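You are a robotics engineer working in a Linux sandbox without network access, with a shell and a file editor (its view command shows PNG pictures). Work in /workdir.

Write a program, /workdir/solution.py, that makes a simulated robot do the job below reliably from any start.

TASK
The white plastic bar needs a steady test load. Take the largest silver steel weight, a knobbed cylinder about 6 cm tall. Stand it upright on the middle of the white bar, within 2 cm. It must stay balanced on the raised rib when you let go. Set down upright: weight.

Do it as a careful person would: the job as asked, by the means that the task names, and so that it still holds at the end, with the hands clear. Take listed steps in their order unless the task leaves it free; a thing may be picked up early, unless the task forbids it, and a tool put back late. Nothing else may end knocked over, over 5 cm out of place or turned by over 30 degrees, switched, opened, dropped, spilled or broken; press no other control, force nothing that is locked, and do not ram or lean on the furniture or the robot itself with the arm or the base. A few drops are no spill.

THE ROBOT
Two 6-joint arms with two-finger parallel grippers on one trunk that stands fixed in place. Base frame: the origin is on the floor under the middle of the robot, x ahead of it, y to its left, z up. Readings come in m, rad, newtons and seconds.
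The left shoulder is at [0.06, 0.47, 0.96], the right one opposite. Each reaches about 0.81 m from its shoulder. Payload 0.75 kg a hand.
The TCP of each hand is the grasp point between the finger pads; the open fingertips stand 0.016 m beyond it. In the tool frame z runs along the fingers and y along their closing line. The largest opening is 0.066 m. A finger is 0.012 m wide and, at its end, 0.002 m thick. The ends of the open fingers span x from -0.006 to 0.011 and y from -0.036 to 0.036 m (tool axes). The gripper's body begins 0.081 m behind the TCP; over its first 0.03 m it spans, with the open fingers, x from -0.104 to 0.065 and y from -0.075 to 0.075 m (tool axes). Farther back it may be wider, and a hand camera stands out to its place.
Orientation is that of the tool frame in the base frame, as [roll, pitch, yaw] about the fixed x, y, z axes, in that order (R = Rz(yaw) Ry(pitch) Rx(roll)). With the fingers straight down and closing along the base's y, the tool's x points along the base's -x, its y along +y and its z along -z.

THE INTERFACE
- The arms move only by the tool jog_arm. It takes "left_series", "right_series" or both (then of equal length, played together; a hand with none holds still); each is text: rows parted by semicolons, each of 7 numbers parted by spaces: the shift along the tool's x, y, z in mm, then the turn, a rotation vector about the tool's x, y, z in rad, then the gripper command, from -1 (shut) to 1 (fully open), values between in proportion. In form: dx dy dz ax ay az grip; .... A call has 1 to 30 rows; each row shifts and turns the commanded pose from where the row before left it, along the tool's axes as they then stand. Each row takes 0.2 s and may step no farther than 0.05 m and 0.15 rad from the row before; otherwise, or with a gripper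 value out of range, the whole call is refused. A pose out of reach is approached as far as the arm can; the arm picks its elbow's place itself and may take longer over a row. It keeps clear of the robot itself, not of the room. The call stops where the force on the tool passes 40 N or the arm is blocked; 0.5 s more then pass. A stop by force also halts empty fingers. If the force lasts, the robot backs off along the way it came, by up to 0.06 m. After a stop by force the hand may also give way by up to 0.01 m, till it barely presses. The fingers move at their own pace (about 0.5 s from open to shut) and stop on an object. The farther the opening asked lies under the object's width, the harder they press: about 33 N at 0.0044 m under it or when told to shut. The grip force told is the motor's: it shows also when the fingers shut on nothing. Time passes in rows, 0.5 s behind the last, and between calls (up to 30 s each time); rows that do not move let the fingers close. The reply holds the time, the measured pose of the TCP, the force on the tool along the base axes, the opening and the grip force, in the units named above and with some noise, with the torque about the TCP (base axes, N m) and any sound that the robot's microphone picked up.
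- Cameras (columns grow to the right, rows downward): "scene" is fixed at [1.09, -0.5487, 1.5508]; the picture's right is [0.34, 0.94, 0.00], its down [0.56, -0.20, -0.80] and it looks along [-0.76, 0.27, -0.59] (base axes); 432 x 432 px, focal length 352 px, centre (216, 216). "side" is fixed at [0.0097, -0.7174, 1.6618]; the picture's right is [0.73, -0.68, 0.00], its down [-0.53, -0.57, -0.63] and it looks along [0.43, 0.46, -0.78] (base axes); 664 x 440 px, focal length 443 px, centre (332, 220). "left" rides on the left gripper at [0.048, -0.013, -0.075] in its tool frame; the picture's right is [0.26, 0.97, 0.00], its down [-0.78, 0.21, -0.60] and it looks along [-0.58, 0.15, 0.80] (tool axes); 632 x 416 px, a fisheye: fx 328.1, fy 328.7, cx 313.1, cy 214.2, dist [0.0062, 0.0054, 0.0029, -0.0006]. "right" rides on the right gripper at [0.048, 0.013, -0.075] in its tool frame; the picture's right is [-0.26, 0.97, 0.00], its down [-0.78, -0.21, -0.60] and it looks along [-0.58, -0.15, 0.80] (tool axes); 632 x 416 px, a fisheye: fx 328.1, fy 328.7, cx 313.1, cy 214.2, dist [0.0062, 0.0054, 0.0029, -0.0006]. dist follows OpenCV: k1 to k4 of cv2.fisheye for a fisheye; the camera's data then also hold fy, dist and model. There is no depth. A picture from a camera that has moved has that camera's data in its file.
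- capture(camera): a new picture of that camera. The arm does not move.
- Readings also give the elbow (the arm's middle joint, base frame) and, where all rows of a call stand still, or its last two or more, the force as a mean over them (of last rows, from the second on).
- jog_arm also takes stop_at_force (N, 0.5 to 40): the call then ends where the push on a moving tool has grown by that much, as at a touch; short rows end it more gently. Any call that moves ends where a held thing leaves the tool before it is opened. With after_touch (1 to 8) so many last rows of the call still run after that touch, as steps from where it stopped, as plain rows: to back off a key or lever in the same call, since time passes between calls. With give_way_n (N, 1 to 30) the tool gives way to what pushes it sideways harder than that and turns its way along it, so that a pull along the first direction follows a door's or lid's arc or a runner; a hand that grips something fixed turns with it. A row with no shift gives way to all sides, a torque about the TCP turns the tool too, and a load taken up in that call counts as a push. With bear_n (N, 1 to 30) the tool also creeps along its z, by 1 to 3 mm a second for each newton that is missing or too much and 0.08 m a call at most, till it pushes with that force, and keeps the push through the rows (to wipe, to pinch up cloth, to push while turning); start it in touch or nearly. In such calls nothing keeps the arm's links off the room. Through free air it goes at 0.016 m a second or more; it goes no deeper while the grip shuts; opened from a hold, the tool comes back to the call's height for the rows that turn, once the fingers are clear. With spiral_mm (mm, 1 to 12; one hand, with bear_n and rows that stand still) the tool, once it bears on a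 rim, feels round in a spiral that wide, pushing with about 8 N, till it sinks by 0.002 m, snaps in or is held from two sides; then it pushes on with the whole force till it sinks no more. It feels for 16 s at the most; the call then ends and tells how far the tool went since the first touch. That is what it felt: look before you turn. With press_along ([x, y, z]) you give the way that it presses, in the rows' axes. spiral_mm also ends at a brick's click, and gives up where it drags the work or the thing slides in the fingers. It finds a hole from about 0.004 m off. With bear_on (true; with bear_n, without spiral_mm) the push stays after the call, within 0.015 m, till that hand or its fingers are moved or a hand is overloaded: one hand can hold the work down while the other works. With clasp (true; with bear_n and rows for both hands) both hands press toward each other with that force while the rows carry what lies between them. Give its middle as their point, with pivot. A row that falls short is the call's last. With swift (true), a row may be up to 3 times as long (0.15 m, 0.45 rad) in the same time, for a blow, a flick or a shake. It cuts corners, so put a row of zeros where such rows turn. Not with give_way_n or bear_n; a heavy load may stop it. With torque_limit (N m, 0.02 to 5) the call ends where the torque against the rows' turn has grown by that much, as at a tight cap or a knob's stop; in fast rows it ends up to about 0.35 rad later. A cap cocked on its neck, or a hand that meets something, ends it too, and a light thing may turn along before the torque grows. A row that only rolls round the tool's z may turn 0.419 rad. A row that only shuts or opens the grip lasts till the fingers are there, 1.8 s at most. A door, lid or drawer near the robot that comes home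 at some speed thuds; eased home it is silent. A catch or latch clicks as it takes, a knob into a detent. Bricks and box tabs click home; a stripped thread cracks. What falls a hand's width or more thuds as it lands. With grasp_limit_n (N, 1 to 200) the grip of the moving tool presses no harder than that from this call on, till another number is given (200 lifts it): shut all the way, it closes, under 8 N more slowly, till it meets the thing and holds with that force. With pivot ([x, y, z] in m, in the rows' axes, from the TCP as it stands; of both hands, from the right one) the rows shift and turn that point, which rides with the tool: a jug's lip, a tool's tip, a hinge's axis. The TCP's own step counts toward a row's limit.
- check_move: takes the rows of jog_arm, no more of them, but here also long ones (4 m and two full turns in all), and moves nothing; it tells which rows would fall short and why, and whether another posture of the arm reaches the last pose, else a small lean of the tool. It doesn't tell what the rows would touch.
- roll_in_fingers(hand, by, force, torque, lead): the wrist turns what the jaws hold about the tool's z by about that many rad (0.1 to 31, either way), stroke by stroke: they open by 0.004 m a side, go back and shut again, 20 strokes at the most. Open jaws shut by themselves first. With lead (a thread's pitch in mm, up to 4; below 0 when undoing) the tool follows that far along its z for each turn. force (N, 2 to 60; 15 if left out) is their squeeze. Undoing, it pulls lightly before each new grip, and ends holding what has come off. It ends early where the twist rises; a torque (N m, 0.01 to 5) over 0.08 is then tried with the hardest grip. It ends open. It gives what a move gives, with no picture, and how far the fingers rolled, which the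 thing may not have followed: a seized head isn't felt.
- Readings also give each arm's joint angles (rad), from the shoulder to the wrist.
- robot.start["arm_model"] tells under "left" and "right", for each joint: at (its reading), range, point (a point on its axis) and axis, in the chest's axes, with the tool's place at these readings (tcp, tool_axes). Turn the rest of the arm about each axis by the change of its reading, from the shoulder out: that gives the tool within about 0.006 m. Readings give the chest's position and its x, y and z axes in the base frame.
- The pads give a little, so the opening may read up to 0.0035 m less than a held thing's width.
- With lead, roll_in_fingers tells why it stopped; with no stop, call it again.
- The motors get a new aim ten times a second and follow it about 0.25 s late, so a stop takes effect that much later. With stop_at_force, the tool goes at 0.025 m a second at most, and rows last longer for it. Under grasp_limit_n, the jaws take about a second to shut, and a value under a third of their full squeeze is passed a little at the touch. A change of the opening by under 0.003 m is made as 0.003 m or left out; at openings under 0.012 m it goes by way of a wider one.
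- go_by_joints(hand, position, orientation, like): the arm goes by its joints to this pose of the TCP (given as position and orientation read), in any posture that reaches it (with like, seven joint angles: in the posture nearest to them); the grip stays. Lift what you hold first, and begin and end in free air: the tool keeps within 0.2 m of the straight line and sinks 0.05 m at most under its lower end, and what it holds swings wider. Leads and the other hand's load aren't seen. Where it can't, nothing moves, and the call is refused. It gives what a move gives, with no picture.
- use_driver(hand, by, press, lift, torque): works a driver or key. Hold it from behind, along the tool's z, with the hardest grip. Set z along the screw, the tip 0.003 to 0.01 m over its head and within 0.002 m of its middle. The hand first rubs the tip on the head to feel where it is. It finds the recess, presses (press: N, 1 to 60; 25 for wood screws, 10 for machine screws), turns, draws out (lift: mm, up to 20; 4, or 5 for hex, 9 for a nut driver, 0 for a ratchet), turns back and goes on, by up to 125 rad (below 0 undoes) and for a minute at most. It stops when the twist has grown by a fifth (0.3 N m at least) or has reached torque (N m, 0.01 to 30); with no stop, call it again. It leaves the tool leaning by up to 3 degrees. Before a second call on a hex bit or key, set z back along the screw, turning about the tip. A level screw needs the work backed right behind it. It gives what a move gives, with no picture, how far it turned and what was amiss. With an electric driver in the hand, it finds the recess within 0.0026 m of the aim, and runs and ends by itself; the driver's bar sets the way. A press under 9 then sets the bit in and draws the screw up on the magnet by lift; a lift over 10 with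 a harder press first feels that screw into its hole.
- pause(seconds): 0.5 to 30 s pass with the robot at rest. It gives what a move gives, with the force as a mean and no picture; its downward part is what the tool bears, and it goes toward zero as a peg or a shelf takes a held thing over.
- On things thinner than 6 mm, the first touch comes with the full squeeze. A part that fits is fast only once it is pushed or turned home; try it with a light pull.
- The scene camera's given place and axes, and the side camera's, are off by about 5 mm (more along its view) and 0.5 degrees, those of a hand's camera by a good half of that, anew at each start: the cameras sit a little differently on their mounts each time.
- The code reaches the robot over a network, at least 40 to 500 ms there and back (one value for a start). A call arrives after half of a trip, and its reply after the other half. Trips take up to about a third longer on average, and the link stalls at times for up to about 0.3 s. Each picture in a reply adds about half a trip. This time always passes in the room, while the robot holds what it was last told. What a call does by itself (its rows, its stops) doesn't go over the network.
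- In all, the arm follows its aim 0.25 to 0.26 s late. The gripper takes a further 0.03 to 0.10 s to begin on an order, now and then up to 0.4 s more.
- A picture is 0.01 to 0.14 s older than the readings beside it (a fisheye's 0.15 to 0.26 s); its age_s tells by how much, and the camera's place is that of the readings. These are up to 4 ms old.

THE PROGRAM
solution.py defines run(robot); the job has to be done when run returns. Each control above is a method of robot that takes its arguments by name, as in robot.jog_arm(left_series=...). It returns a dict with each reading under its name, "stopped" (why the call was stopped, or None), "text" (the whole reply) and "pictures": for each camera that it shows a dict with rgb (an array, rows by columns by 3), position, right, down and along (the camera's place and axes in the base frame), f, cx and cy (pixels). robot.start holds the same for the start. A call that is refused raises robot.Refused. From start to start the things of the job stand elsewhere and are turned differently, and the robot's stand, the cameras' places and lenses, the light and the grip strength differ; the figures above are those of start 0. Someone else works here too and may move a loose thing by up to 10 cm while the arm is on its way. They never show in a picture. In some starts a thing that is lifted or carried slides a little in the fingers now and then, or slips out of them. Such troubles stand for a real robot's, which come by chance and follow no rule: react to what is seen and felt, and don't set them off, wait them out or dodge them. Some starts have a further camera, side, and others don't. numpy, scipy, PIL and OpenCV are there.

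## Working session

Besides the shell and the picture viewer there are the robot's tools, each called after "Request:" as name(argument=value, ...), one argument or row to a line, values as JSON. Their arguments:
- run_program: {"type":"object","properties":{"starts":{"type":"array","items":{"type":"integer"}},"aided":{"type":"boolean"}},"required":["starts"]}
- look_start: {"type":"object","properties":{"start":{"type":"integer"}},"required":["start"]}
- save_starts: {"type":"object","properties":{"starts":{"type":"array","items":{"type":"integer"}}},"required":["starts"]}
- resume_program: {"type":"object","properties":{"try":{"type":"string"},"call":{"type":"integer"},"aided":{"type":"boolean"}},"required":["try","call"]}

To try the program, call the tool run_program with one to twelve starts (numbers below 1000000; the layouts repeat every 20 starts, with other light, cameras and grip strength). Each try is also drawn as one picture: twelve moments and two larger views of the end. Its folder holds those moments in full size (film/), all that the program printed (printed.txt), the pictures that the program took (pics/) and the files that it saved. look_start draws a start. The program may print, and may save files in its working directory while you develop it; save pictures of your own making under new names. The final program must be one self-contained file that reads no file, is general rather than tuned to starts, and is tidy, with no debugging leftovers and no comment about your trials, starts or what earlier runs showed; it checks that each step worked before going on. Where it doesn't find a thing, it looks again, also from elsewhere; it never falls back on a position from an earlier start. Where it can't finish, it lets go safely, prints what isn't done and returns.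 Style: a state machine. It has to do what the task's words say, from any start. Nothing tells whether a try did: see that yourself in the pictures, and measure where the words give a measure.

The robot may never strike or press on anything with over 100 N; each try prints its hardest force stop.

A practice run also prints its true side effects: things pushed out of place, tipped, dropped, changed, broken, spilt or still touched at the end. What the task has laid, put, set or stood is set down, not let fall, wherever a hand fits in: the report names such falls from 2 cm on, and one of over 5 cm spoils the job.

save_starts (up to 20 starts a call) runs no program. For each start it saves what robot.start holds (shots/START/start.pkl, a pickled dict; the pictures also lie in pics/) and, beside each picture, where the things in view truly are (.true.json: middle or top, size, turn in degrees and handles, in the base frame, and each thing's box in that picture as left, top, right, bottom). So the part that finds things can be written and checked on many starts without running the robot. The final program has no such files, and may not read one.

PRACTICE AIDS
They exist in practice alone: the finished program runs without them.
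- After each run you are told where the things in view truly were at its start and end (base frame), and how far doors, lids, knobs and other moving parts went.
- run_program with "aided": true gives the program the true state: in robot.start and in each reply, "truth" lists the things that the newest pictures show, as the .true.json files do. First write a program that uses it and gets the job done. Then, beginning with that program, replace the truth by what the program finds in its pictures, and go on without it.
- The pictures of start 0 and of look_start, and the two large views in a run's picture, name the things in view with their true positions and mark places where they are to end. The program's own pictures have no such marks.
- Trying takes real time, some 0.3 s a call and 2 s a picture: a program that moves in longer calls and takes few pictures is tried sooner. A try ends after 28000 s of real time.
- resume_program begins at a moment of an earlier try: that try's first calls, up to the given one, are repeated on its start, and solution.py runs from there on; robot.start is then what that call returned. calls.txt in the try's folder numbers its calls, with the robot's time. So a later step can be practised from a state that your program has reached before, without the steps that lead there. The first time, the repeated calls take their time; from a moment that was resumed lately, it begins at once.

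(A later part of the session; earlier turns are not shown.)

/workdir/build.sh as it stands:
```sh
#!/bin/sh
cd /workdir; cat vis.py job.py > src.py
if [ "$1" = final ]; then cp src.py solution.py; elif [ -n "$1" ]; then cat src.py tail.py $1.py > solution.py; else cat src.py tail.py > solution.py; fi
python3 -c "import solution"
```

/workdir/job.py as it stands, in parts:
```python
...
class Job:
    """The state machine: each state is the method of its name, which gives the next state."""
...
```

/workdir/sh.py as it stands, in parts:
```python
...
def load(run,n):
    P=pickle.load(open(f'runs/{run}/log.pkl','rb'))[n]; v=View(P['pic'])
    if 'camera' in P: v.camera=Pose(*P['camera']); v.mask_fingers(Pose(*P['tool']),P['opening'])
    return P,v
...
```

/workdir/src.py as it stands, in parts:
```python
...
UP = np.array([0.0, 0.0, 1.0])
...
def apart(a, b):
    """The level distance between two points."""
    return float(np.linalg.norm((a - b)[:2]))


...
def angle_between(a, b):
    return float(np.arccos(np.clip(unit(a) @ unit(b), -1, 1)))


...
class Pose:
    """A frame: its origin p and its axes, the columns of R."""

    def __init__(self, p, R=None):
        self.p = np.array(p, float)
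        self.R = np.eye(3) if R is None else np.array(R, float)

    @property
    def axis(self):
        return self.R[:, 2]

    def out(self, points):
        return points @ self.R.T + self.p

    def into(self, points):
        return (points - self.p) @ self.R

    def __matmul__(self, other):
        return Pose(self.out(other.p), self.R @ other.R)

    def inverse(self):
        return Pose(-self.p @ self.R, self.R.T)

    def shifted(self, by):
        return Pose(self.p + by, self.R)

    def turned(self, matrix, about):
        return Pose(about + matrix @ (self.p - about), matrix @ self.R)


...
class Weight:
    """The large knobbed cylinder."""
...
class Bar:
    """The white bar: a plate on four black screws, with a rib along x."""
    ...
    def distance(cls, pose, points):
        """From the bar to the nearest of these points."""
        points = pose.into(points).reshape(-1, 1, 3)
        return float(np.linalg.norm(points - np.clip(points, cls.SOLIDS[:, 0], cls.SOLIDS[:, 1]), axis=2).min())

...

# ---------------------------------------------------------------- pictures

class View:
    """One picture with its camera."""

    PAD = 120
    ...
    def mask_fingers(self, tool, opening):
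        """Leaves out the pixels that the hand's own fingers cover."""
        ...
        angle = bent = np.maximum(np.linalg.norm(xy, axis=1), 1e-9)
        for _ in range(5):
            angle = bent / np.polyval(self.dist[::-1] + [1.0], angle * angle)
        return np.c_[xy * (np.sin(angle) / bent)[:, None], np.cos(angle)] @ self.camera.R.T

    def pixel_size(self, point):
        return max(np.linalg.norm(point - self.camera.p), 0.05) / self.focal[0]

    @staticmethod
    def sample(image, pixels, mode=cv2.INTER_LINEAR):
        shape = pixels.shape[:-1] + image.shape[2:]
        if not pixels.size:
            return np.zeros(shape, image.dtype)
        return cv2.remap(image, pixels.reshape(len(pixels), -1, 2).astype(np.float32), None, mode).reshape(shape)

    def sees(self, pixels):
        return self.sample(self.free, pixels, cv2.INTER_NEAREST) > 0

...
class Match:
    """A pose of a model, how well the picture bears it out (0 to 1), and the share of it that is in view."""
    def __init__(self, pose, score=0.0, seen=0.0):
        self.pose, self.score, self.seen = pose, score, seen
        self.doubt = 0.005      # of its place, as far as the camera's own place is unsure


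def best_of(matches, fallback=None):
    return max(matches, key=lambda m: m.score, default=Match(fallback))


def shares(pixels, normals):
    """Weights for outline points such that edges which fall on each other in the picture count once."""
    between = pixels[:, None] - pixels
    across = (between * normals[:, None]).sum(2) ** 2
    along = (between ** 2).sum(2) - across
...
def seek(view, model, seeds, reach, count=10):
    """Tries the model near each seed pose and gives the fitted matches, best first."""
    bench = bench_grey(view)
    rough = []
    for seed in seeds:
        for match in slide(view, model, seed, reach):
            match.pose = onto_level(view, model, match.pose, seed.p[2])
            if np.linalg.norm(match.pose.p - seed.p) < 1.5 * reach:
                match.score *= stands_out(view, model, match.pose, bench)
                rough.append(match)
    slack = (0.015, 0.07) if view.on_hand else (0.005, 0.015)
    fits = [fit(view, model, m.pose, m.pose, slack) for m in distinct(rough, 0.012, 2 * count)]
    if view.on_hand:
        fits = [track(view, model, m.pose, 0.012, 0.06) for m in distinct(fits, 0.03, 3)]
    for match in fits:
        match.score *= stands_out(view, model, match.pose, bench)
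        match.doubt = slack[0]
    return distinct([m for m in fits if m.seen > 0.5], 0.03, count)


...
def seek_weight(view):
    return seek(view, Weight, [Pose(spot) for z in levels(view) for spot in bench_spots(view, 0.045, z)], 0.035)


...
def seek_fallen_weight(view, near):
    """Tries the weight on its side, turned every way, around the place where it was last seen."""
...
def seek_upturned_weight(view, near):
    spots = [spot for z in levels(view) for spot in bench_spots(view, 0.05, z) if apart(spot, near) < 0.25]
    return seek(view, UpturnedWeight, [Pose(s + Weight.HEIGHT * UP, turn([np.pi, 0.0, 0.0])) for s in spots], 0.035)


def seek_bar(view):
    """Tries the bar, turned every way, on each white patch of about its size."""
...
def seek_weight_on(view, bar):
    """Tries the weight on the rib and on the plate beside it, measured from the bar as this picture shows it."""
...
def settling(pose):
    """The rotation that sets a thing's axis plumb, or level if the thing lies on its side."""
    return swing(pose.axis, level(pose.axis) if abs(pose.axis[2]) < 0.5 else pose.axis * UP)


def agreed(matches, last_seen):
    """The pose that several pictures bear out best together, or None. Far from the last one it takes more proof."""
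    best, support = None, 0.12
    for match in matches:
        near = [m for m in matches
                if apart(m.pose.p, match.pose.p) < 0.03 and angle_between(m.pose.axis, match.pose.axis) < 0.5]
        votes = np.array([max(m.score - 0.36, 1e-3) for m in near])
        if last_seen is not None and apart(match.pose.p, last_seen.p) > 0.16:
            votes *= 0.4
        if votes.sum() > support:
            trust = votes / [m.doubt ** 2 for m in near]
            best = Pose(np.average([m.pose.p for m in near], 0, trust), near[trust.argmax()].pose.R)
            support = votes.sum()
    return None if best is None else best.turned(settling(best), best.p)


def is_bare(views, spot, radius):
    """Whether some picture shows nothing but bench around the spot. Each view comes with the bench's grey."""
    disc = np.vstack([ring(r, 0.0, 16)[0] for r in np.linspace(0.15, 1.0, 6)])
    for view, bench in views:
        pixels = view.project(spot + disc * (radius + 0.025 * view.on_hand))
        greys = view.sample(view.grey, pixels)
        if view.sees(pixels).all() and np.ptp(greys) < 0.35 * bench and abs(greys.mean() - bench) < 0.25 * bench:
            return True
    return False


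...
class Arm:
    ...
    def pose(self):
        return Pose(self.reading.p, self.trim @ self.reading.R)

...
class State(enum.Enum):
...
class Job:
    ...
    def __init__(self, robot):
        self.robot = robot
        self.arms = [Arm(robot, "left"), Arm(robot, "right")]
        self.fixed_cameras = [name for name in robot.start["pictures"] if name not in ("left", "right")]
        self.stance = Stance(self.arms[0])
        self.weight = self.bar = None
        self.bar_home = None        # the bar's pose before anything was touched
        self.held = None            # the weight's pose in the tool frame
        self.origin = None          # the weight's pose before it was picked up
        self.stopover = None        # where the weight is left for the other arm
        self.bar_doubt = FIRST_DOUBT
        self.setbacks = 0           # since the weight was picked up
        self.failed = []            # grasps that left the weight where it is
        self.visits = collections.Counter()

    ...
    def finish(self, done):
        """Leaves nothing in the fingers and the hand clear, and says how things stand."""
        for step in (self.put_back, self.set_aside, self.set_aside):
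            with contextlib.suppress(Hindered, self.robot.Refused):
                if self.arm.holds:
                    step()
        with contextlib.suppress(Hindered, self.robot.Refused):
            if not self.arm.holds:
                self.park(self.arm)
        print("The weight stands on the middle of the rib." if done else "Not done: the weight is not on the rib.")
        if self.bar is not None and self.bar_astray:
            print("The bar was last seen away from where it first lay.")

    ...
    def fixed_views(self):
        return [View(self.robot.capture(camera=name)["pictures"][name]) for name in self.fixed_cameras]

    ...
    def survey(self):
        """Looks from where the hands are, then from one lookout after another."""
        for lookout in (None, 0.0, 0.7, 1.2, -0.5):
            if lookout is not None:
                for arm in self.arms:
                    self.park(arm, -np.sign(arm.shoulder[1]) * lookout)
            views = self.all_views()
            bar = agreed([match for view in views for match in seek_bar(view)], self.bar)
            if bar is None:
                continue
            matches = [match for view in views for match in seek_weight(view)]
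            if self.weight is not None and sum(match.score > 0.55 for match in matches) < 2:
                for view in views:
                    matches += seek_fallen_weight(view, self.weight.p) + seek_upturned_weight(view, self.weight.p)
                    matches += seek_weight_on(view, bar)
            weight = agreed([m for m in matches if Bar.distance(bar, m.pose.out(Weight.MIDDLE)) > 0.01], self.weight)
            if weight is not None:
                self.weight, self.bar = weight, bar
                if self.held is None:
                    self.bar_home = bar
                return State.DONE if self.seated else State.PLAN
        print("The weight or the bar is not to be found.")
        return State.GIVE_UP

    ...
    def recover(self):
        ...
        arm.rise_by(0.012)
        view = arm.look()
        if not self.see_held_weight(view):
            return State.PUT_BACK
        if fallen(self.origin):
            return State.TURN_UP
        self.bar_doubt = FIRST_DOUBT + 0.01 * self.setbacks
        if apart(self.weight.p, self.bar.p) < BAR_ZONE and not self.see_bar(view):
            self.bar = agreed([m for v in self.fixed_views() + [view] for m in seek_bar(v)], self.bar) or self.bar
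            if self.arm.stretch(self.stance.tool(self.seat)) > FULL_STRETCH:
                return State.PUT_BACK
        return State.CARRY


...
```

```bash
cd /workdir && cat > s3.py <<'E'
import pickle,numpy as np,itertools,sys
from src import *
S=pickle.load(open('surveys2.pkl','rb'))
def un(l,kind,cam):
    o=[]
    for p,R,sc,d in l:
        m=Match(Pose(p,R),sc); m.doubt=d; m.kind=kind; m.cam=cam; o.append(m)
    return o
def agreed2(sightings,last_seen,k=1.5,base=.015,one=True):
    best, support = None, 0.12
    for match in itertools.chain(*sightings):
        alike=[[m for m in s if apart(m.pose.p,match.pose.p)<base+k*(m.doubt+match.doubt) and angle_between(m.pose.axis,match.pose.axis)<.5] for s in sightings]
        near=[best_of(a) for a in alike if a] if one else sum(alike,[])
        votes = np.array([max(m.score - 0.36, 1e-3) for m in near])
        if last_seen is not None and apart(match.pose.p, last_seen.p) > 0.16: votes *= 0.4
        if votes.sum() > support:
            trust = votes / [m.doubt ** 2 for m in near]
            best = Pose(np.average([m.pose.p for m in near], 0, trust), near[trust.argmax()].pose.R)
            support = votes.sum()
    return None if best is None else best.turned(settling(best), best.p)
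def sight(a,b):
    return angle_between(a.pose.out(Weight.MIDDLE)-a.cam,b.pose.out(Weight.MIDDLE)-a.cam)*np.linalg.norm(a.pose.p-a.cam)
def ev(ag,rival,show=False):
    nb=nw=0; eb=[];ew=[]; bad=[]
    for s in S:
        c=s['w'][0]; last=None if s['first'] else Pose([c[0]+.03,c[1]-.04,.8]); n=len(s['B'])
        lb=None if s['first'] else Pose(s['bar'][0])
        bar=ag([un(s['B'][i],'B',s['cam'][i]) for i in range(n)],lb)
        if bar is None or apart(bar.p,s['bar'][0])>.04: nb+=1; bad.append((s['run'],s['i'],'bar')); continue
        eb.append(apart(bar.p,s['bar'][0]))
        V=[un(s['U'][i],'U',s['cam'][i]) for i in range(n)]
        if last is not None and 'F' in s and sum(m.score>.55 for v in V for m in v)<2:
            for i in range(n):
                T=un(s['T'][i],'T',s['cam'][i])
                if rival: T=[m for m in T if not any(u.score>m.score and sight(m,u)<.02 for u in V[i])]
                V[i]=V[i]+un(s['F'][i],'F',s['cam'][i])+T+un(s['O'][i],'O',s['cam'][i])
        w=ag([[m for m in v if Bar.distance(bar,m.pose.out(Weight.MIDDLE))>.01] for v in V],last)
        tilt=s['w'][1] or 0
        if w is None: nw+=1; bad.append((s['run'],s['i'],tilt,'none')); continue
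        e=apart(w.out(Weight.MIDDLE),c); a=abs(np.degrees(angle_between(w.axis,UP))-tilt)
        if tilt>60 and tilt<120 and a<30:
            y=np.radians(s['w'][2]+90); a=np.degrees(angle_between(np.array([np.cos(y),np.sin(y),0]),w.axis)); a=min(a,180-a)
        if e>.045 or a>30: nw+=1; bad.append((s['run'],s['i'],tilt,'%.0f mm %.0f'%(e*1000,a)))
        else: ew.append(e)
    print('bar bad',nb,'weight bad',nw,'of',len(S),'bar err',np.percentile(eb,[50,90,100]).round(3),'w err',np.percentile(ew,[50,90,100]).round(3))
    if show:
        for b in bad: print('   ',b)
print('old'); ev(lambda V,l:agreed2(V,l,0,.03,False),False,True)
print('old+rival'); ev(lambda V,l:agreed2(V,l,0,.03,False),True)
print('one'); ev(lambda V,l:agreed2(V,l,0,.03,True),False)
print('one+rival'); ev(lambda V,l:agreed2(V,l,0,.03,True),True)
print('wide one'); ev(lambda V,l:agreed2(V,l),False,True)
print('wide one+rival'); ev(lambda V,l:agreed2(V,l),True,True)
print('wider one'); ev(lambda V,l:agreed2(V,l,2,.01),False,True)
E
export OMP_NUM_THREADS=1; python3 s3.py
```

```text
old
bar bad 2 weight bad 6 of 141 bar err [0.005 0.008 0.012] w err [0.006 0.01  0.043]
    ('016_start16', 15, 90, 'none')
    ('027_start3', 0, 180, '19 mm 180')
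    ('028_start1', 0, 0, 'none')
    ('029_start5', 0, 0, 'none')
    ('030_start3', 0, 180, '18 mm 180')
    ('031_start11', 52, 'bar')
    ('034_start11', 50, 0, '39 mm 180')
    ('034_start31', 30, 'bar')
old+rival
bar bad 2 weight bad 5 of 141 bar err [0.005 0.008 0.012] w err [0.006 0.01  0.043]
one
bar bad 2 weight bad 5 of 141 bar err [0.005 0.008 0.012] w err [0.006 0.01  0.043]
one+rival
bar bad 2 weight bad 5 of 141 bar err [0.005 0.008 0.012] w err [0.006 0.01  0.043]
wide one
bar bad 2 weight bad 4 of 141 bar err [0.005 0.008 0.012] w err [0.006 0.01  0.041]
    ('016_start16', 15, 90, 'none')
    ('027_start3', 0, 180, '19 mm 180')
    ('029_start5', 0, 0, 'none')
    ('030_start3', 0, 180, '18 mm 180')
    ('031_start11', 52, 'bar')
    ('034_start31', 30, 'bar')
wide one+rival
bar bad 2 weight bad 4 of 141 bar err [0.005 0.008 0.012] w err [0.006 0.01  0.041]
    ('016_start16', 15, 90, 'none')
    ('027_start3', 0, 180, '19 mm 180')
    ('029_start5', 0, 0, 'none')
    ('030_start3', 0, 180, '18 mm 180')
    ('031_start11', 52, 'bar')
    ('034_start31', 30, 'bar')
wider one
bar bad 1 weight bad 4 of 141 bar err [0.005 0.009 0.018] w err [0.006 0.01  0.041]
    ('016_start16', 15, 90, 'none')
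    ('027_start3', 0, 180, '19 mm 180')
    ('029_start5', 0, 0, 'none')
    ('030_start3', 0, 180, '18 mm 180')
    ('031_start11', 52, 'bar')
```

```bash
cd /workdir && sed -e "s/ and sum(m.score>.55 for v in V for m in v)<2:/:/" s3.py | sed -e '/^print(/d' > s4.py && echo "ev(lambda V,l:agreed2(V,l),False,True)" >> s4.py && python3 s4.py
python3 - <<'E'
import pickle,numpy as np
S=pickle.load(open('/workdir/surveys2.pkl','rb'))
for s in S:
    if (s['run'],s['i']) in (('031_start11',52),('034_start31',30),('016_start16',15)):
        print(s['run'],s['i'],s['w'],s['bar'])
        for b in s['B']: print('   ',[(round(m[2],2),m[0].round(3).tolist()) for m in b[:3]])
E
```

```text
bar bad 2 weight bad 4 of 141 bar err [0.005 0.008 0.012] w err [0.006 0.01  0.041]
    ('016_start16', 15, 90, 'none')
    ('027_start3', 0, 180, '19 mm 180')
    ('029_start5', 0, 0, 'none')
    ('030_start3', 0, 180, '18 mm 180')
    ('031_start11', 52, 'bar')
    ('034_start31', 30, 'bar')
016_start16 15 (array([ 0.435, -0.068,  0.019]), 90, 114.0) (array([0.45 , 0.13 , 0.818]), -90.0)
    [(0.84, [0.451, 0.122, 0.803]), (0.38, [0.55, -0.286, 0.802]), (0.29, [0.44, 0.123, 0.799])]
    [(0.79, [0.453, 0.127, 0.802]), (0.45, [0.566, -0.204, 0.8]), (0.24, [0.468, 0.125, 0.801])]
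    [(0.81, [0.433, 0.13, 0.803])]
    [(0.63, [0.454, 0.126, 0.806]), (0.43, [0.601, -0.531, 0.817]), (0.41, [0.596, 0.418, 0.801])]
031_start11 52 (array([0.487, 0.154, 0.819]), 90, 98.0) (array([0.646, 0.149, 0.818]), -18.0)
    [(0.26, [0.657, 0.137, 0.8]), (0.21, [0.61, 0.152, 0.802]), (0.2, [0.637, 0.17, 0.799])]
    [(0.77, [0.646, 0.145, 0.801]), (0.49, [0.74, -0.54, 0.803]), (0.37, [0.746, -0.539, 0.8])]
    [(0.85, [0.597, 0.086, 0.798]), (0.41, [0.646, -0.339, 0.822]), (0.4, [0.667, -0.383, 0.799])]
    [(0.6, [0.725, -0.523, 0.793])]
034_start31 30 (array([0.5  , 0.124, 0.819]), 90, 86.0) (array([0.642, 0.147, 0.818]), -27.0)
    [(0.16, [0.279, 0.226, 0.801]), (0.15, [0.328, 0.231, 0.801]), (0.14, [0.306, 0.222, 0.803])]
    [(0.75, [0.64, 0.136, 0.803]), (0.31, [0.639, 0.378, 0.801]), (0.23, [0.627, 0.126, 0.801])]
    [(0.82, [0.595, 0.087, 0.792]), (0.39, [0.635, -0.325, 0.822]), (0.34, [0.658, -0.368, 0.798])]
    [(0.55, [0.721, -0.522, 0.798])]
```

```bash
cd /workdir && for f in 0.8 0.7; do sed -e "s/votes = np.array(\[max(m.score - 0.36, 1e-3) for m in near\])/votes = np.array([max(m.score - 0.36, 1e-3)*($f if m.doubt>.01 else 1) for m in near])/" s4.py > s5.py; python3 s5.py; done
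```

```text
bar bad 0 weight bad 5 of 141 bar err [0.005 0.008 0.012] w err [0.006 0.01  0.021]
    ('016_start16', 15, 90, 'none')
    ('027_start3', 0, 180, '19 mm 180')
    ('029_start5', 0, 0, 'none')
    ('030_start3', 0, 180, '19 mm 180')
    ('033_start11', 71, 90, 'none')
bar bad 0 weight bad 6 of 141 bar err [0.005 0.008 0.012] w err [0.005 0.01  0.021]
    ('016_start16', 15, 90, 'none')
    ('027_start3', 0, 180, '20 mm 180')
    ('029_start5', 0, 0, 'none')
    ('030_start3', 0, 180, '19 mm 180')
    ('033_start11', 71, 90, 'none')
    ('033_start2', 90, 90, 'none')
```

```bash
cd /workdir && cat ends.py; ls runs | wc -l; ls runs/032_start500; cat runs/032_start500/calls.txt | head -20; cat runs/032_start500/printed.txt
```

```text
import sys,glob,re
# per try: lowering rounds, last offsets before release, smallest scores
for d in sorted(glob.glob(f'runs/{sys.argv[1]}_*')):
    L=open(d+'/out.txt').read().split('\n')
    ia=[i for i,l in enumerate(L) if l.startswith('STATE carry -> State.ALIGN')]
    il=[i for i,l in enumerate(L) if l.startswith('STATE lower')]
    if not ia or not il: print(d,'no lower'); continue
    seg=L[ia[-1]:il[-1]]
    rel=[l.split('trim')[0].strip()[4:] for l in seg if l.strip().startswith('rel')]
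    B=[(float(m[1]),float(m[2])) for l in seg for m in [re.search(r'track Bar.*score (\S+) seen (\S+)',l)] if m]
    W=[float(m[1]) for l in seg for m in [re.search(r'track Weight.*score (\S+)',l)] if m]
    after=[l.split('trim')[0].strip()[4:] for l in L[il[-1]:] if l.strip().startswith('rel')]
    print(d[5:],'n',len(rel),'first',rel[0],'last',rel[-1],'| B1',max(B[:5]),'Bmin',min(b for b,_ in B[5:]),'Wmin',min(W),'| after',after[-1] if after else None)
142
calls.txt
film
film.png
joints.pkl
log.pkl
out.txt
pics
printed.txt
solution.py
1 0.2 s capture
2 0.6 s capture
3 1.1 s capture
4 1.5 s capture
5 12.5 s capture
6 12.9 s capture
7 13.3 s capture
8 13.8 s capture
9 20.6 s jog_arm
10 22.2 s jog_arm
11 26.3 s jog_arm
12 28.7 s jog_arm
13 28.9 s capture
14 33.2 s jog_arm
15 33.5 s capture
16 36.9 s jog_arm
17 37.2 s capture
18 39.3 s jog_arm
19 39.6 s capture
20 41.7 s jog_arm
The weight stands on the middle of the rib.
survey plan(r50/-12 relay) approach grasp carry set_aside plan(l50/12) approach grasp carry align lower release check
```

```bash
cd /workdir && python3 - <<'E'
import glob,re,numpy as np
na=0
for d in sorted(glob.glob('runs/0*')):
    try: L=open(d+'/out.txt').read().split('\n')
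    except Exception: continue
    pb=pw=None; st=[]; any_=False
    for l in L:
        if l.startswith('STATE'): st.append(l.split()[1])
        m=re.search(r'TRUE w \[([^\]]*)\].*bar \[([^\]]*)\]',l)
        if not m: continue
        any_=True
        w=np.array(m[1].split(),float); b=np.array(m[2].split(),float)
        if pb is not None:
            if np.linalg.norm(b-pb)>.02 and np.linalg.norm((pw-pb)[:2])>.1 and 'fetch_bar' not in st and 'turn_up' not in st: print(d,'BAR',pb,b,st[-3:])
            if np.linalg.norm(w-pw)>.02 and 'grasp' not in st: print(d,'weight',pw,w,st[-3:])
        pb,pw=b,w
    na+=any_
print(na)
E
python3 - <<'E'
import glob,re,numpy as np
# unaided: surveys that came from a failed approach
for d in sorted(glob.glob('/workdir/runs/0*')):
    try: L=open(d+'/out.txt').read()
    except Exception: continue
    if 'TRUE' in L: continue
    st=[l.split()[1] for l in L.split('\n') if l.startswith('STATE')]
    if 'recover' in st: print(d[14:],' '.join(st))
E
```

```text
runs/006_start1 weight [ 0.43  -0.12   0.831] [ 0.473 -0.182  0.831] ['survey', 'plan']
runs/006_start15 weight [ 0.43  -0.07   0.831] [ 0.492 -0.131  0.831] ['survey', 'plan']
runs/007_start4 weight [ 0.43  -0.12   0.831] [ 0.435 -0.199  0.831] ['survey', 'plan']
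runs/010_start28 weight [ 0.48  -0.07   0.831] [ 0.438 -0.107  0.831] ['survey', 'plan']
runs/011_start48 weight [ 0.48  -0.07   0.831] [ 0.44  -0.116  0.831] ['survey', 'plan']
runs/014_start1 weight [ 0.43  -0.12   0.831] [ 0.45  -0.033  0.831] ['survey', 'plan']
runs/014_start1 BAR [0.45  0.08  0.818] [0.448 0.102 0.818] ['plan', 'approach', 'recover']
runs/014_start1 weight [ 0.45  -0.033  0.831] [0.41  0.03  0.831] ['plan', 'approach', 'recover']
runs/014_start5 weight [ 0.43  -0.17   0.831] [ 0.414 -0.137  0.831] ['plan', 'approach', 'recover']
runs/014_start7 weight [ 0.48  -0.07   0.831] [ 0.456 -0.048  0.831] ['plan', 'approach', 'recover']
runs/026_start0 weight [ 0.53  -0.12   0.831] [ 0.546 -0.19   0.831] ['survey', 'plan']
runs/031_start12 weight [ 0.48  -0.12   0.831] [ 0.523 -0.076  0.831] ['survey', 'plan']
runs/031_start8 weight [ 0.48  -0.07   0.831] [ 0.44  -0.137  0.831] ['survey', 'plan']
runs/033_start10 weight [ 0.43  -0.12   0.831] [ 0.482 -0.055  0.831] ['survey', 'plan']
runs/033_start2 weight [ 0.43  -0.12   0.831] [ 0.481 -0.157  0.831] ['survey', 'plan']
runs/033_start2 weight [ 0.481 -0.157  0.831] [ 0.502 -0.173  0.831] ['plan', 'approach', 'recover']
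runs/033_start7 weight [ 0.48  -0.07   0.831] [ 0.523 -0.128  0.831] ['survey', 'plan']
runs/034_start8 weight [ 0.48  -0.07   0.831] [ 0.446 -0.161  0.831] ['survey', 'plan']
runs/034_start9 weight [ 0.43  -0.12   0.831] [ 0.475 -0.183  0.831] ['survey', 'plan']
63
012_start103 survey plan approach recover survey plan approach recover survey plan approach grasp carry align lower release check recover check recover check recover recover recover recover recover recover give_up
012_start105 survey plan approach grasp carry recover survey plan approach recover survey plan approach recover survey plan approach recover recover recover recover recover recover survey plan approach grasp carry align lower release check
012_start107 survey plan approach grasp carry recover survey give_up
012_start108 survey plan approach grasp carry recover carry recover carry set_aside recover carry recover carry recover carry recover carry recover carry recover carry recover carry recover set_aside give_up
018_start103 survey plan approach recover survey plan approach recover survey plan approach recover survey plan approach recover survey plan approach recover survey plan approach recover survey plan approach recover survey plan approach recover survey plan approach recover survey plan approach recover survey plan approach recover survey plan approach recover survey plan approach recover survey plan approach recover survey plan approach recover survey plan approach recover
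018_start105 survey plan approach recover survey plan approach grasp carry align recover survey plan approach grasp turn_up set_aside plan approach grasp carry align lower release check
018_start107 survey plan approach recover survey plan approach grasp carry set_aside plan approach grasp carry align lower release check
019_start120 survey plan approach grasp carry set_aside plan approach recover survey plan approach grasp carry align lower release check
019_start146 survey plan approach recover survey plan approach grasp carry align lower release check
021_start205 survey plan approach recover survey plan approach grasp carry recover put_back set_aside plan approach grasp carry align lower release check
021_start207 survey plan approach grasp carry recover put_back set_aside plan approach grasp carry set_aside plan approach grasp carry align lower release check
021_start208 survey plan approach grasp carry recover put_back set_aside plan approach grasp carry align lower release check
021_start212 survey plan approach recover survey plan approach grasp carry set_aside plan approach grasp carry align lower release check
022_start301 survey plan approach recover survey plan approach grasp carry recover put_back set_aside plan approach grasp carry align lower release check
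022_start302 survey plan approach recover survey plan approach grasp carry align lower release check
022_start310 survey plan approach recover survey plan approach grasp carry align lower recover carry align lower recover carry align recover carry align recover put_back recover put_back set_aside plan approach grasp carry align lower release check
022_start311 survey plan approach recover survey plan approach grasp carry recover put_back set_aside plan approach grasp carry align lower release check
022_start314 survey plan approach recover survey plan approach grasp carry align lower recover carry align recover carry align recover carry align lower recover put_back recover put_back set_aside recover set_aside recover set_aside recover set_aside recover set_aside recover set_aside recover set_aside recover set_aside recover set_aside recover set_aside recover set_aside put_back set_aside set_aside
022_start316 survey plan approach grasp carry recover carry recover put_back set_aside plan approach grasp carry align lower release check
022_start317 survey plan approach recover survey plan approach grasp carry set_aside plan approach grasp carry align lower release check
022_start319 survey plan approach grasp carry align lower recover carry align lower recover carry align lower recover carry align lower recover put_back recover put_back recover set_aside recover set_aside recover set_aside recover survey
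023_start314 survey plan approach recover survey plan approach grasp carry align lower release check
023_start316 survey plan approach grasp carry recover put_back set_aside plan approach grasp carry align lower release check
023_start319 survey plan approach recover survey plan approach grasp carry set_aside plan approach grasp carry recover survey plan approach grasp carry recover survey plan approach grasp carry align lower release check
024_start325 survey plan approach grasp carry set_aside plan approach recover survey plan approach grasp carry set_aside plan approach grasp carry align lower release check
024_start331 survey plan approach grasp carry recover put_back set_aside plan approach grasp carry align lower release check
024_start340 survey plan approach recover survey plan approach grasp carry set_aside plan approach grasp carry align lower release check
024_start354 survey plan approach grasp carry recover put_back set_aside plan approach grasp carry recover survey plan approach recover survey plan approach grasp turn_up set_aside plan approach grasp turn_up set_aside plan approach grasp carry align lower release check
024_start374 survey plan approach recover survey plan approach grasp carry align lower release check
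025_start402 survey plan approach grasp carry set_aside plan approach grasp carry recover survey plan approach grasp carry recover survey plan approach grasp carry recover survey plan approach grasp carry align lower release check
025_start407 survey plan approach grasp carry recover put_back set_aside plan approach grasp carry set_aside plan approach grasp carry recover survey plan approach grasp carry recover survey plan approach grasp carry align lower release check
025_start415 survey plan approach recover survey plan approach grasp carry recover put_back set_aside plan approach grasp carry recover survey plan approach grasp turn_up recover recover survey plan approach grasp turn_up set_aside plan approach grasp turn_up recover survey plan approach grasp carry recover put_back set_aside plan approach grasp carry set_aside plan approach grasp carry align lower release check
025_start420 survey plan approach grasp carry set_aside plan approach grasp carry recover put_back set_aside plan approach grasp carry align lower release check
032_start511 survey plan approach recover survey plan approach grasp carry set_aside plan approach grasp carry recover put_back set_aside plan approach grasp carry align lower release check
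```

```bash
cd /workdir && python3 - <<'E'
v=open('vis.py').read(); j=open('job.py').read()
def rep(s,a,b):
    assert s.count(a)==1,(s.count(a),a); return s.replace(a,b)
v=rep(v,'''        self.doubt = 0.005      # of its place, as far as the camera's own place is unsure
''','''        self.doubt = 0.005      # of its place, as far as the camera's own place is unsure

    @property
    def vote(self):
        """What it counts for among the matches of several pictures."""
        return max(self.score - 0.36, 1e-3) * (0.8 if self.doubt > 0.01 else 1.0)

    def is_like(self, other):
        return (apart(self.pose.p, other.pose.p) < 0.015 + 1.5 * (self.doubt + other.doubt)
                and angle_between(self.pose.axis, other.pose.axis) < 0.5)
''')
j=rep(j,'''def agreed(matches, last_seen):
    """The pose that several pictures bear out best together, or None. Far from the last one it takes more proof."""
    best, support = None, 0.12
    for match in matches:
        near = [m for m in matches
                if apart(m.pose.p, match.pose.p) < 0.03 and angle_between(m.pose.axis, match.pose.axis) < 0.5]
        votes = np.array([max(m.score - 0.36, 1e-3) for m in near])
''','''def agreed(sightings, last_seen):
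    """The pose that the pictures bear out best together, or None. Far from the last one it takes more proof.

    Each sighting is the list of one picture's matches.
    """
    best, support = None, 0.12
    for match in itertools.chain(*sightings):
        near = [best_of(filter(match.is_like, matches)) for matches in sightings if any(map(match.is_like, matches))]
        votes = np.array([m.vote for m in near])
''')
j=rep(j,'''            bar = agreed([match for view in views for match in seek_bar(view)], self.bar)
            if bar is None:
                continue
            matches = [match for view in views for match in seek_weight(view)]
            if self.weight is not None and sum(match.score > 0.55 for match in matches) < 2:
                for view in views:
                    matches += seek_fallen_weight(view, self.weight.p) + seek_upturned_weight(view, self.weight.p)
                    matches += seek_weight_on(view, bar)
            weight = agreed([m for m in matches if Bar.distance(bar, m.pose.out(Weight.MIDDLE)) > 0.01], self.weight)
            if weight is not None:
                self.weight, self.bar = weight, bar
                if self.held is None:
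                    self.bar_home = bar
                return State.DONE if self.seated else State.PLAN
''','''            bar = agreed([seek_bar(view) for view in views], self.bar)
            weight = None if bar is None else find_weight(views, bar, self.weight)
            if weight is not None:
                self.weight, self.bar = weight, bar
                home = self.bar_home = bar if self.held is None else self.bar_home
                self.bar_astray = apart(bar.p, home.p) > 0.03 or abs(bar.R[:, 0] @ home.R[:, 0]) < np.cos(0.3)
                return State.DONE if self.seated else State.PLAN
''')
j=rep(j,'''def is_bare(views, spot, radius):''','''def find_weight(views, bar, last_seen):
    """The weight's pose, or None. Unless it plainly stands on the bench, it may have fallen or be on the bar."""
    sightings = [seek_weight(view) for view in views]
    if last_seen is not None and sum(best_of(matches).score > 0.55 for matches in sightings) < 2:
        for view, matches in zip(views, sightings):
            matches += seek_fallen_weight(view, last_seen.p) + seek_upturned_weight(view, last_seen.p)
            matches += seek_weight_on(view, bar)
    return agreed([[match for match in matches if Bar.distance(bar, match.pose.out(Weight.MIDDLE)) > 0.01]
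                   for matches in sightings], last_seen)


def is_bare(views, spot, radius):''')
j=rep(j,'''    @property
    def bar_astray(self):
        return apart(self.bar.p, self.bar_home.p) > 0.03 or abs(self.bar.R[:, 0] @ self.bar_home.R[:, 0]) < np.cos(0.3)

''','')
j=rep(j,'''        self.bar_home = None        # the bar's pose before anything was touched
''','''        self.bar_home = None        # the bar's pose before anything was touched
        self.bar_astray = False
''')
j=rep(j,"        if self.bar is not None and self.bar_astray:\n","        if self.bar_astray:\n")
j=rep(j,"agreed([m for v in self.fixed_views() + [view] for m in seek_bar(v)], self.bar)","agreed([seek_bar(each) for each in self.fixed_views() + [view]], self.bar)")
open('vis.py','w').write(v); open('job.py','w').write(j)
E
./build.sh; awk 'length>120' src.py; python3 -m pyflakes src.py 2>&1 | head
cat > s6.py <<'E'
import pickle,json,numpy as np,time,sys
from src import *
for n in range(40):
    st=pickle.load(open(f'shots/{n}/start.pkl','rb'))
    T={}
    for c in st['pictures']:
        d=json.load(open(f'shots/{n}/pics/000_{c}.true.json'))
        for t in (d if isinstance(d,list) else d.get('things',d.get('truth'))): T[t['name']]=t
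    views=[]
    for c,p in st['pictures'].items():
        v=View(p)
        if c in ('left','right'):
            v.mask_fingers(Pose(st[c+'_position'],Rotation.from_euler('xyz',st[c+'_orientation']).as_matrix()),st[c+'_grip_width'])
        views.append(v)
    bar=agreed([seek_bar(v) for v in views],None); w=find_weight(views,bar,None)
    tb,tw=T['white bar'],T['500 g test weight']
    print(n,len(views),'bar %.0f mm'%(1000*apart(bar.p,np.array(tb['centre']))),'%.1f deg'%((np.degrees(np.arctan2(bar.R[1,0],bar.R[0,0]))-tb['yaw']+90)%180-90),'weight',None if w is None else '%.0f mm'%(1000*apart(w.p,np.array(tw['centre']))),flush=True)
E
export OMP_NUM_THREADS=1; python3 s6.py
```

```text
python3.13: No module named pyflakes
0 4 bar 4 mm -0.1 deg weight 4 mm
1 4 bar 7 mm 0.2 deg weight 6 mm
2 4 bar 8 mm -0.4 deg weight 10 mm
3 4 bar 4 mm 0.1 deg weight 8 mm
4 4 bar 2 mm -0.2 deg weight 3 mm
5 4 bar 5 mm -0.0 deg weight 7 mm
6 4 bar 0 mm 0.2 deg weight 2 mm
7 4 bar 1 mm 0.0 deg weight 0 mm
8 4 bar 4 mm -0.1 deg weight 3 mm
9 4 bar 6 mm 0.3 deg weight 5 mm
10 4 bar 9 mm 0.3 deg weight 8 mm
11 4 bar 8 mm -0.1 deg weight 8 mm
12 4 bar 3 mm 0.1 deg weight 4 mm
13 4 bar 5 mm 0.1 deg weight 6 mm
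14 4 bar 4 mm 0.2 deg weight 4 mm
15 4 bar 6 mm -0.2 deg weight 4 mm
16 4 bar 6 mm 0.5 deg weight 7 mm
17 4 bar 5 mm 0.1 deg weight 6 mm
18 4 bar 5 mm 0.2 deg weight 6 mm
19 4 bar 2 mm -0.0 deg weight 3 mm
20 4 bar 8 mm 0.0 deg weight 7 mm
21 4 bar 4 mm -0.0 deg weight 3 mm
22 4 bar 7 mm -0.2 deg weight 5 mm
23 4 bar 3 mm 0.3 deg weight 3 mm
24 4 bar 3 mm -0.3 deg weight 3 mm
25 4 bar 4 mm 0.1 deg weight 3 mm
26 4 bar 3 mm -0.0 deg weight 4 mm
27 4 bar 4 mm 0.1 deg weight 3 mm
28 4 bar 6 mm 0.1 deg weight 1 mm
29 4 bar 3 mm 0.4 deg weight 3 mm
30 4 bar 7 mm 0.1 deg weight 7 mm
31 4 bar 7 mm 0.2 deg weight 4 mm
32 4 bar 5 mm -0.0 deg weight 4 mm
33 4 bar 6 mm 0.2 deg weight 8 mm
34 4 bar 3 mm -0.3 deg weight 7 mm
35 4 bar 1 mm -0.3 deg weight 3 mm
36 4 bar 5 mm 0.1 deg weight 5 mm
37 4 bar 1 mm 0.0 deg weight 2 mm
38 4 bar 7 mm -0.2 deg weight 6 mm
39 4 bar 4 mm -0.3 deg weight 3 mm
```

```bash
cd /workdir && sed -e "s/        v=View(p)/        if c=='side': continue\n        v=View(p)/" s6.py > s7.py && export OMP_NUM_THREADS=1 && python3 s7.py
```

```text
0 3 bar 1 mm 0.0 deg weight 2 mm
1 3 bar 7 mm 0.2 deg weight 8 mm
2 3 bar 10 mm 0.3 deg weight 13 mm
3 3 bar 7 mm 0.1 deg weight 13 mm
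4 3 bar 8 mm -0.2 deg weight 9 mm
5 3 bar 4 mm 0.4 deg weight 7 mm
6 3 bar 0 mm 0.2 deg weight 4 mm
7 3 bar 1 mm 0.2 deg weight 2 mm
8 3 bar 8 mm -0.1 deg weight 9 mm
9 3 bar 11 mm -0.1 deg weight 10 mm
10 3 bar 9 mm 0.4 deg weight 11 mm
11 3 bar 64 mm -6.6 deg weight 14 mm
12 3 bar 9 mm 0.1 deg weight 11 mm
13 3 bar 5 mm 0.0 deg weight 8 mm
14 3 bar 7 mm -0.1 deg weight 5 mm
15 3 bar 6 mm -0.2 deg weight 5 mm
16 3 bar 8 mm 0.5 deg weight 11 mm
17 3 bar 11 mm -0.1 deg weight 11 mm
18 3 bar 8 mm -0.2 deg weight 10 mm
19 3 bar 2 mm -0.2 deg weight 6 mm
20 3 bar 12 mm 0.0 deg weight 12 mm
21 3 bar 12 mm -0.1 deg weight 10 mm
22 3 bar 12 mm -0.2 deg weight 9 mm
23 3 bar 4 mm 0.3 deg weight 6 mm
24 3 bar 4 mm -0.3 deg weight 6 mm
25 3 bar 6 mm 0.1 deg weight 6 mm
26 3 bar 8 mm 0.5 deg weight 7 mm
27 3 bar 5 mm 0.1 deg weight 2 mm
28 3 bar 17 mm 0.1 deg weight 15 mm
29 3 bar 2 mm 0.4 deg weight 2 mm
30 3 bar 11 mm 0.1 deg weight 14 mm
31 3 bar 5 mm 0.2 deg weight 6 mm
32 3 bar 8 mm -0.0 deg weight 6 mm
33 3 bar 11 mm 0.1 deg weight 12 mm
34 3 bar 4 mm -0.3 deg weight 12 mm
35 3 bar 5 mm -0.0 deg weight 9 mm
36 3 bar 10 mm 0.2 deg weight 8 mm
37 3 bar 3 mm -0.3 deg weight 5 mm
38 3 bar 8 mm -0.2 deg weight 7 mm
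39 3 bar 13 mm -0.3 deg weight 9 mm
```

```bash
cd /workdir && for d in runs/0*; do [ -f $d/out.txt ] && { grep -q " side call" $d/out.txt || echo "$d no side"; }; done | head; python3 - <<'E'
import pickle,json,numpy as np
from src import *
from PIL import Image
st=pickle.load(open('shots/11/start.pkl','rb'))
for c,p in st['pictures'].items():
    v=View(p); print(c,[(round(m.score,2),m.pose.p.round(3).tolist()) for m in seek_bar(v)[:3]], v.camera.p.round(2))
a=st['pictures']['scene']['rgb']; b=st['pictures']['left']['rgb']
im=np.zeros((max(a.shape[0],b.shape[0]),a.shape[1]+b.shape[1],3),np.uint8); im[:a.shape[0],:a.shape[1]]=a; im[:b.shape[0],a.shape[1]:]=b
Image.fromarray(im).resize((im.shape[1]*3//2,im.shape[0]*3//2)).save('v/s11.png')
print([t for t in json.load(open('shots/11/pics/000_side.true.json')) if 'bar' in str(t)][:1] if isinstance(json.load(open('shots/11/pics/000_side.true.json')),list) else '')
E
```

```text
runs/005_start0 no side
runs/005_start11 no side
runs/005_start18 no side
runs/005_start7 no side
scene [(0.67, [0.564, 0.12, 0.8]), (0.23, [0.581, 0.122, 0.801]), (0.22, [0.559, 0.121, 0.801])] [ 1.07 -0.55  1.59]
right [(0.3, [0.784, -0.546, 0.789]), (0.28, [0.772, -0.541, 0.797]), (0.27, [0.779, -0.573, 0.791])] [ 0.29 -0.69  1.14]
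left [(0.43, [0.516, 0.083, 0.796]), (0.17, [0.663, 0.276, 0.783]), (0.16, [0.635, 0.266, 0.832])] [0.27 0.15 1.18]
side [(0.83, [0.549, 0.127, 0.803]), (0.48, [0.741, -0.542, 0.802]), (0.39, [0.746, -0.538, 0.801])] [0.46 0.45 1.59]
```

View /workdir/v/s11.png

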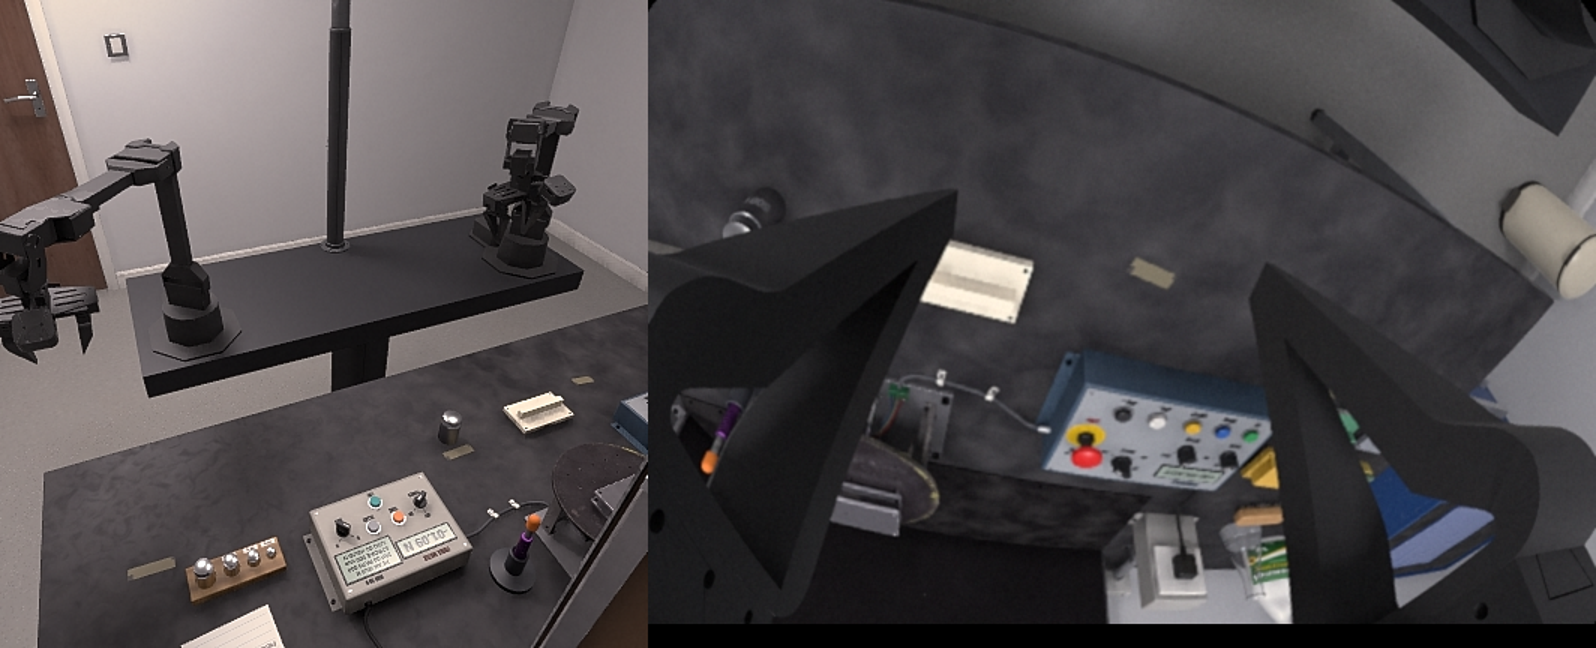

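```bash
cd /workdir && cat > s8.py <<'E'
import pickle,numpy as np,itertools,sys
from src import *
S=[s for s in pickle.load(open('surveys2.pkl','rb')) if not (s['first'] and s['run'][:3] in('027','028','029','030')) and s['w'][0][2]>.7]
def un(s,key,i,K):
    o=[]
    for p,R,sc,d in s[key][i]:
        m=Match(Pose(p,R),sc); m.doubt=d if d<.01 or not K else K*np.linalg.norm(p-s['cam'][i]); o.append(m)
    return o
def ag(sightings,last_seen,pw,sq):
    best, support = None, 0.12
    for match in itertools.chain(*sightings):
        near = [best_of(filter(match.is_like, matches)) for matches in sightings if any(map(match.is_like, matches))]
        votes = np.array([m.vote for m in near])
        if last_seen is not None and apart(match.pose.p, last_seen.p) > 0.16: votes *= 0.4
        if votes.sum() > support:
            trust = votes**sq / [m.doubt ** pw for m in near]
            best = Pose(np.average([m.pose.p for m in near], 0, trust), near[trust.argmax()].pose.R)
            support = votes.sum()
    return None if best is None else best.turned(settling(best), best.p)
def ev(K,pw,sq,side):
    eb=[];ew=[]; bad=[]
    for s in S:
        c=s['w'][0]; last=None if s['first'] else Pose([c[0]+.03,c[1]-.04,.8]); I=[i for i in range(len(s['B'])) if side or i!=1 or s['hand'][1]]
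        lb=None if s['first'] else Pose(s['bar'][0])
        bar=ag([un(s,'B',i,K) for i in I],lb,pw,sq)
        if bar is None or apart(bar.p,s['bar'][0])>.03: bad.append((s['run'],s['i'],'bar',bar and round(apart(bar.p,s['bar'][0]),3))); continue
        eb.append(apart(bar.p,s['bar'][0]))
        V=[un(s,'U',i,K) for i in I]
        if last is not None and 'F' in s and sum(best_of(v).score>.55 for v in V)<2:
            V=[v+un(s,'F',i,K)+un(s,'T',i,K)+un(s,'O',i,K) for v,i in zip(V,I)]
        w=ag([[m for m in v if Bar.distance(bar,m.pose.out(Weight.MIDDLE))>.01] for v in V],last,pw,sq)
        tilt=s['w'][1] or 0
        if w is None: bad.append((s['run'],s['i'],tilt,'none')); continue
        e=apart(w.out(Weight.MIDDLE),c); a=abs(np.degrees(angle_between(w.axis,UP))-tilt)
        if tilt>60 and tilt<120 and a<30:
            y=np.radians(s['w'][2]+90); a=np.degrees(angle_between(np.array([np.cos(y),np.sin(y),0]),w.axis)); a=min(a,180-a)
        if e>.035 or a>30: bad.append((s['run'],s['i'],tilt,'%.0f mm %.0f'%(e*1000,a)))
        else: ew.append(e)
    print('K',K,'pw',pw,'sq',sq,'side',side,'bad',len(bad),'of',len(S),'bar err',np.percentile(eb,[50,90,100]).round(3),'w err',np.percentile(ew,[50,90,100]).round(3))
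    print('     ',bad)
for side in (1,0):
    for K,pw,sq in ((0,2,1),(.06,2,1),(.09,2,1),(.09,2,2),(.09,1,1)): ev(K,pw,sq,side)
E
python3 s8.py
```

```text
K 0 pw 2 sq 1 side 1 bad 1 of 136 bar err [0.005 0.008 0.012] w err [0.005 0.01  0.021]
      [('033_start11', 71, 90, 'none')]
K 0.06 pw 2 sq 1 side 1 bad 1 of 136 bar err [0.005 0.009 0.012] w err [0.005 0.01  0.021]
      [('033_start11', 71, 90, 'none')]
K 0.09 pw 2 sq 1 side 1 bad 1 of 136 bar err [0.005 0.009 0.012] w err [0.005 0.011 0.021]
      [('033_start11', 71, 90, 'none')]
K 0.09 pw 2 sq 2 side 1 bad 1 of 136 bar err [0.005 0.009 0.012] w err [0.005 0.01  0.021]
      [('033_start11', 71, 90, 'none')]
K 0.09 pw 1 sq 1 side 1 bad 1 of 136 bar err [0.005 0.009 0.016] w err [0.006 0.01  0.021]
      [('033_start11', 71, 90, 'none')]
K 0 pw 2 sq 1 side 0 bad 17 of 136 bar err [0.008 0.016 0.021] w err [0.008 0.016 0.034]
      [('010_start11', 0, 'bar', 0.064), ('011_start11', 0, 'bar', 0.064), ('015_start7', 82, 90, 'none'), ('030_start3', 22, 90, 'none'), ('031_start11', 0, 'bar', 0.064), ('031_start11', 21, 'bar', 0.07), ('031_start11', 52, 'bar', 0.08), ('031_start11', 80, 'bar', None), ('033_start11', 0, 'bar', 0.064), ('033_start11', 31, 'bar', 0.071), ('033_start11', 71, 90, 'none'), ('033_start2', 90, 'bar', None), ('033_start2', 118, 'bar', None), ('034_start11', 0, 'bar', 0.063), ('034_start11', 31, 'bar', 0.076), ('034_start31', 30, 'bar', 0.076), ('034_start31', 65, 'bar', None)]
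K 0.06 pw 2 sq 1 side 0 bad 11 of 136 bar err [0.008 0.018 0.021] w err [0.009 0.015 0.022]
      [('015_start7', 82, 90, 'none'), ('030_start3', 22, 90, 'none'), ('031_start11', 21, 0, '80 mm 0'), ('031_start11', 52, 'bar', 0.074), ('031_start11', 80, 'bar', None), ('033_start11', 71, 90, 'none'), ('033_start2', 53, 90, '35 mm 5'), ('033_start2', 90, 'bar', None), ('033_start2', 118, 'bar', None), ('034_start31', 30, 'bar', 0.076), ('034_start31', 65, 'bar', None)]
K 0.09 pw 2 sq 1 side 0 bad 10 of 136 bar err [0.008 0.018 0.021] w err [0.009 0.015 0.022]
      [('015_start7', 82, 90, 'none'), ('030_start3', 22, 90, 'none'), ('031_start11', 52, 'bar', 0.064), ('031_start11', 80, 'bar', None), ('033_start11', 71, 90, 'none'), ('033_start2', 53, 90, '36 mm 5'), ('033_start2', 90, 'bar', None), ('033_start2', 118, 'bar', None), ('034_start31', 30, 'bar', 0.076), ('034_start31', 65, 'bar', None)]
K 0.09 pw 2 sq 2 side 0 bad 10 of 136 bar err [0.008 0.018 0.021] w err [0.009 0.015 0.022]
      [('015_start7', 82, 90, 'none'), ('030_start3', 22, 90, 'none'), ('031_start11', 52, 'bar', 0.08), ('031_start11', 80, 'bar', None), ('033_start11', 71, 90, 'none'), ('033_start2', 53, 90, '36 mm 5'), ('033_start2', 90, 'bar', None), ('033_start2', 118, 'bar', None), ('034_start31', 30, 'bar', 0.076), ('034_start31', 65, 'bar', None)]
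K 0.09 pw 1 sq 1 side 0 bad 9 of 136 bar err [0.008 0.018 0.021] w err [0.009 0.014 0.034]
      [('015_start7', 82, 90, 'none'), ('030_start3', 22, 90, 'none'), ('031_start11', 52, 'bar', 0.078), ('031_start11', 80, 'bar', None), ('033_start11', 71, 90, 'none'), ('033_start2', 90, 'bar', None), ('033_start2', 118, 'bar', None), ('034_start31', 30, 'bar', 0.076), ('034_start31', 65, 'bar', None)]
```

```bash
cd /workdir && python3 - <<'E'
v=open('vis.py').read()
def rep(s,a,b):
    assert s.count(a)==1,(s.count(a),a); return s.replace(a,b)
v=rep(v,'''    @staticmethod
    def sample(''','''    def doubt(self, point):
        """How far off this point may truly lie, as the camera's own pose is unsure."""
        return 0.09 * np.linalg.norm(point - self.camera.p) if self.on_hand else FIXED_DOUBT

    @staticmethod
    def sample(''')
v=rep(v,"        self.doubt = 0.005      # of its place, as far as the camera's own place is unsure\n","        self.doubt = FIXED_DOUBT\n")
v=rep(v,"(0.8 if self.doubt > 0.01 else 1.0)","(0.8 if self.doubt > FIXED_DOUBT else 1.0)")
v=rep(v,"# ---------------------------------------------------------------- pictures\n","# ---------------------------------------------------------------- pictures\n\nFIXED_DOUBT = 0.005     # of a place that a fixed camera shows\n\n")
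assert v.count("match.doubt = slack[0]")==2
v=v.replace("match.doubt = slack[0]","match.doubt = view.doubt(match.pose.p)")
open('vis.py','w').write(v)
E
./build.sh; grep -n -B2 -A6 "FIXED_DOUBT = " src.py; export OMP_NUM_THREADS=1; python3 s7.py | awk '{print $1,$4,$6,$9}' | tr '\n' ';'
```

```text
230-# ---------------------------------------------------------------- pictures
231-
232:FIXED_DOUBT = 0.005     # of a place that a fixed camera shows
233-
234-
235-class View:
236-    """One picture with its camera."""
237-
238-    PAD = 120
0 3 0.0 2;1 7 0.2 7;2 10 0.3 15;3 9 0.1 13;4 9 -0.2 10;5 5 0.4 7;6 1 0.2 5;7 1 0.2 3;8 8 -0.1 10;9 11 -0.1 9;10 10 0.4 13;11 17 -0.1 14;12 9 0.1 11;13 4 0.0 6;14 7 -0.1 5;15 6 -0.2 6;16 8 0.5 11;17 12 -0.1 13;18 8 -0.2 10;19 2 -0.2 7;20 12 0.0 12;21 12 -0.1 9;22 13 -0.2 9;23 3 0.3 6;24 4 -0.3 6;25 7 0.1 7;26 9 0.5 9;27 5 0.1 2;28 19 0.1 18;29 4 0.4 3;30 14 0.1 15;31 5 0.2 7;32 9 -0.0 6;33 11 0.1 11;34 5 -0.3 12;35 5 -0.0 10;36 10 0.2 8;37 3 -0.3 5;38 8 -0.2 6;39 14 -0.3 11;
```

```bash
cd /workdir && cp job.py job_v9.py && cp vis.py vis_v7.py && cat > noside.py <<'E'


# ==== practice: do without the side camera
_init=Job.__init__
def _without(j,robot):
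    _init(j,robot); j.fixed_cameras=['scene']
Job.__init__=_without
E
./build.sh noside && echo ok
```

```text
ok
```

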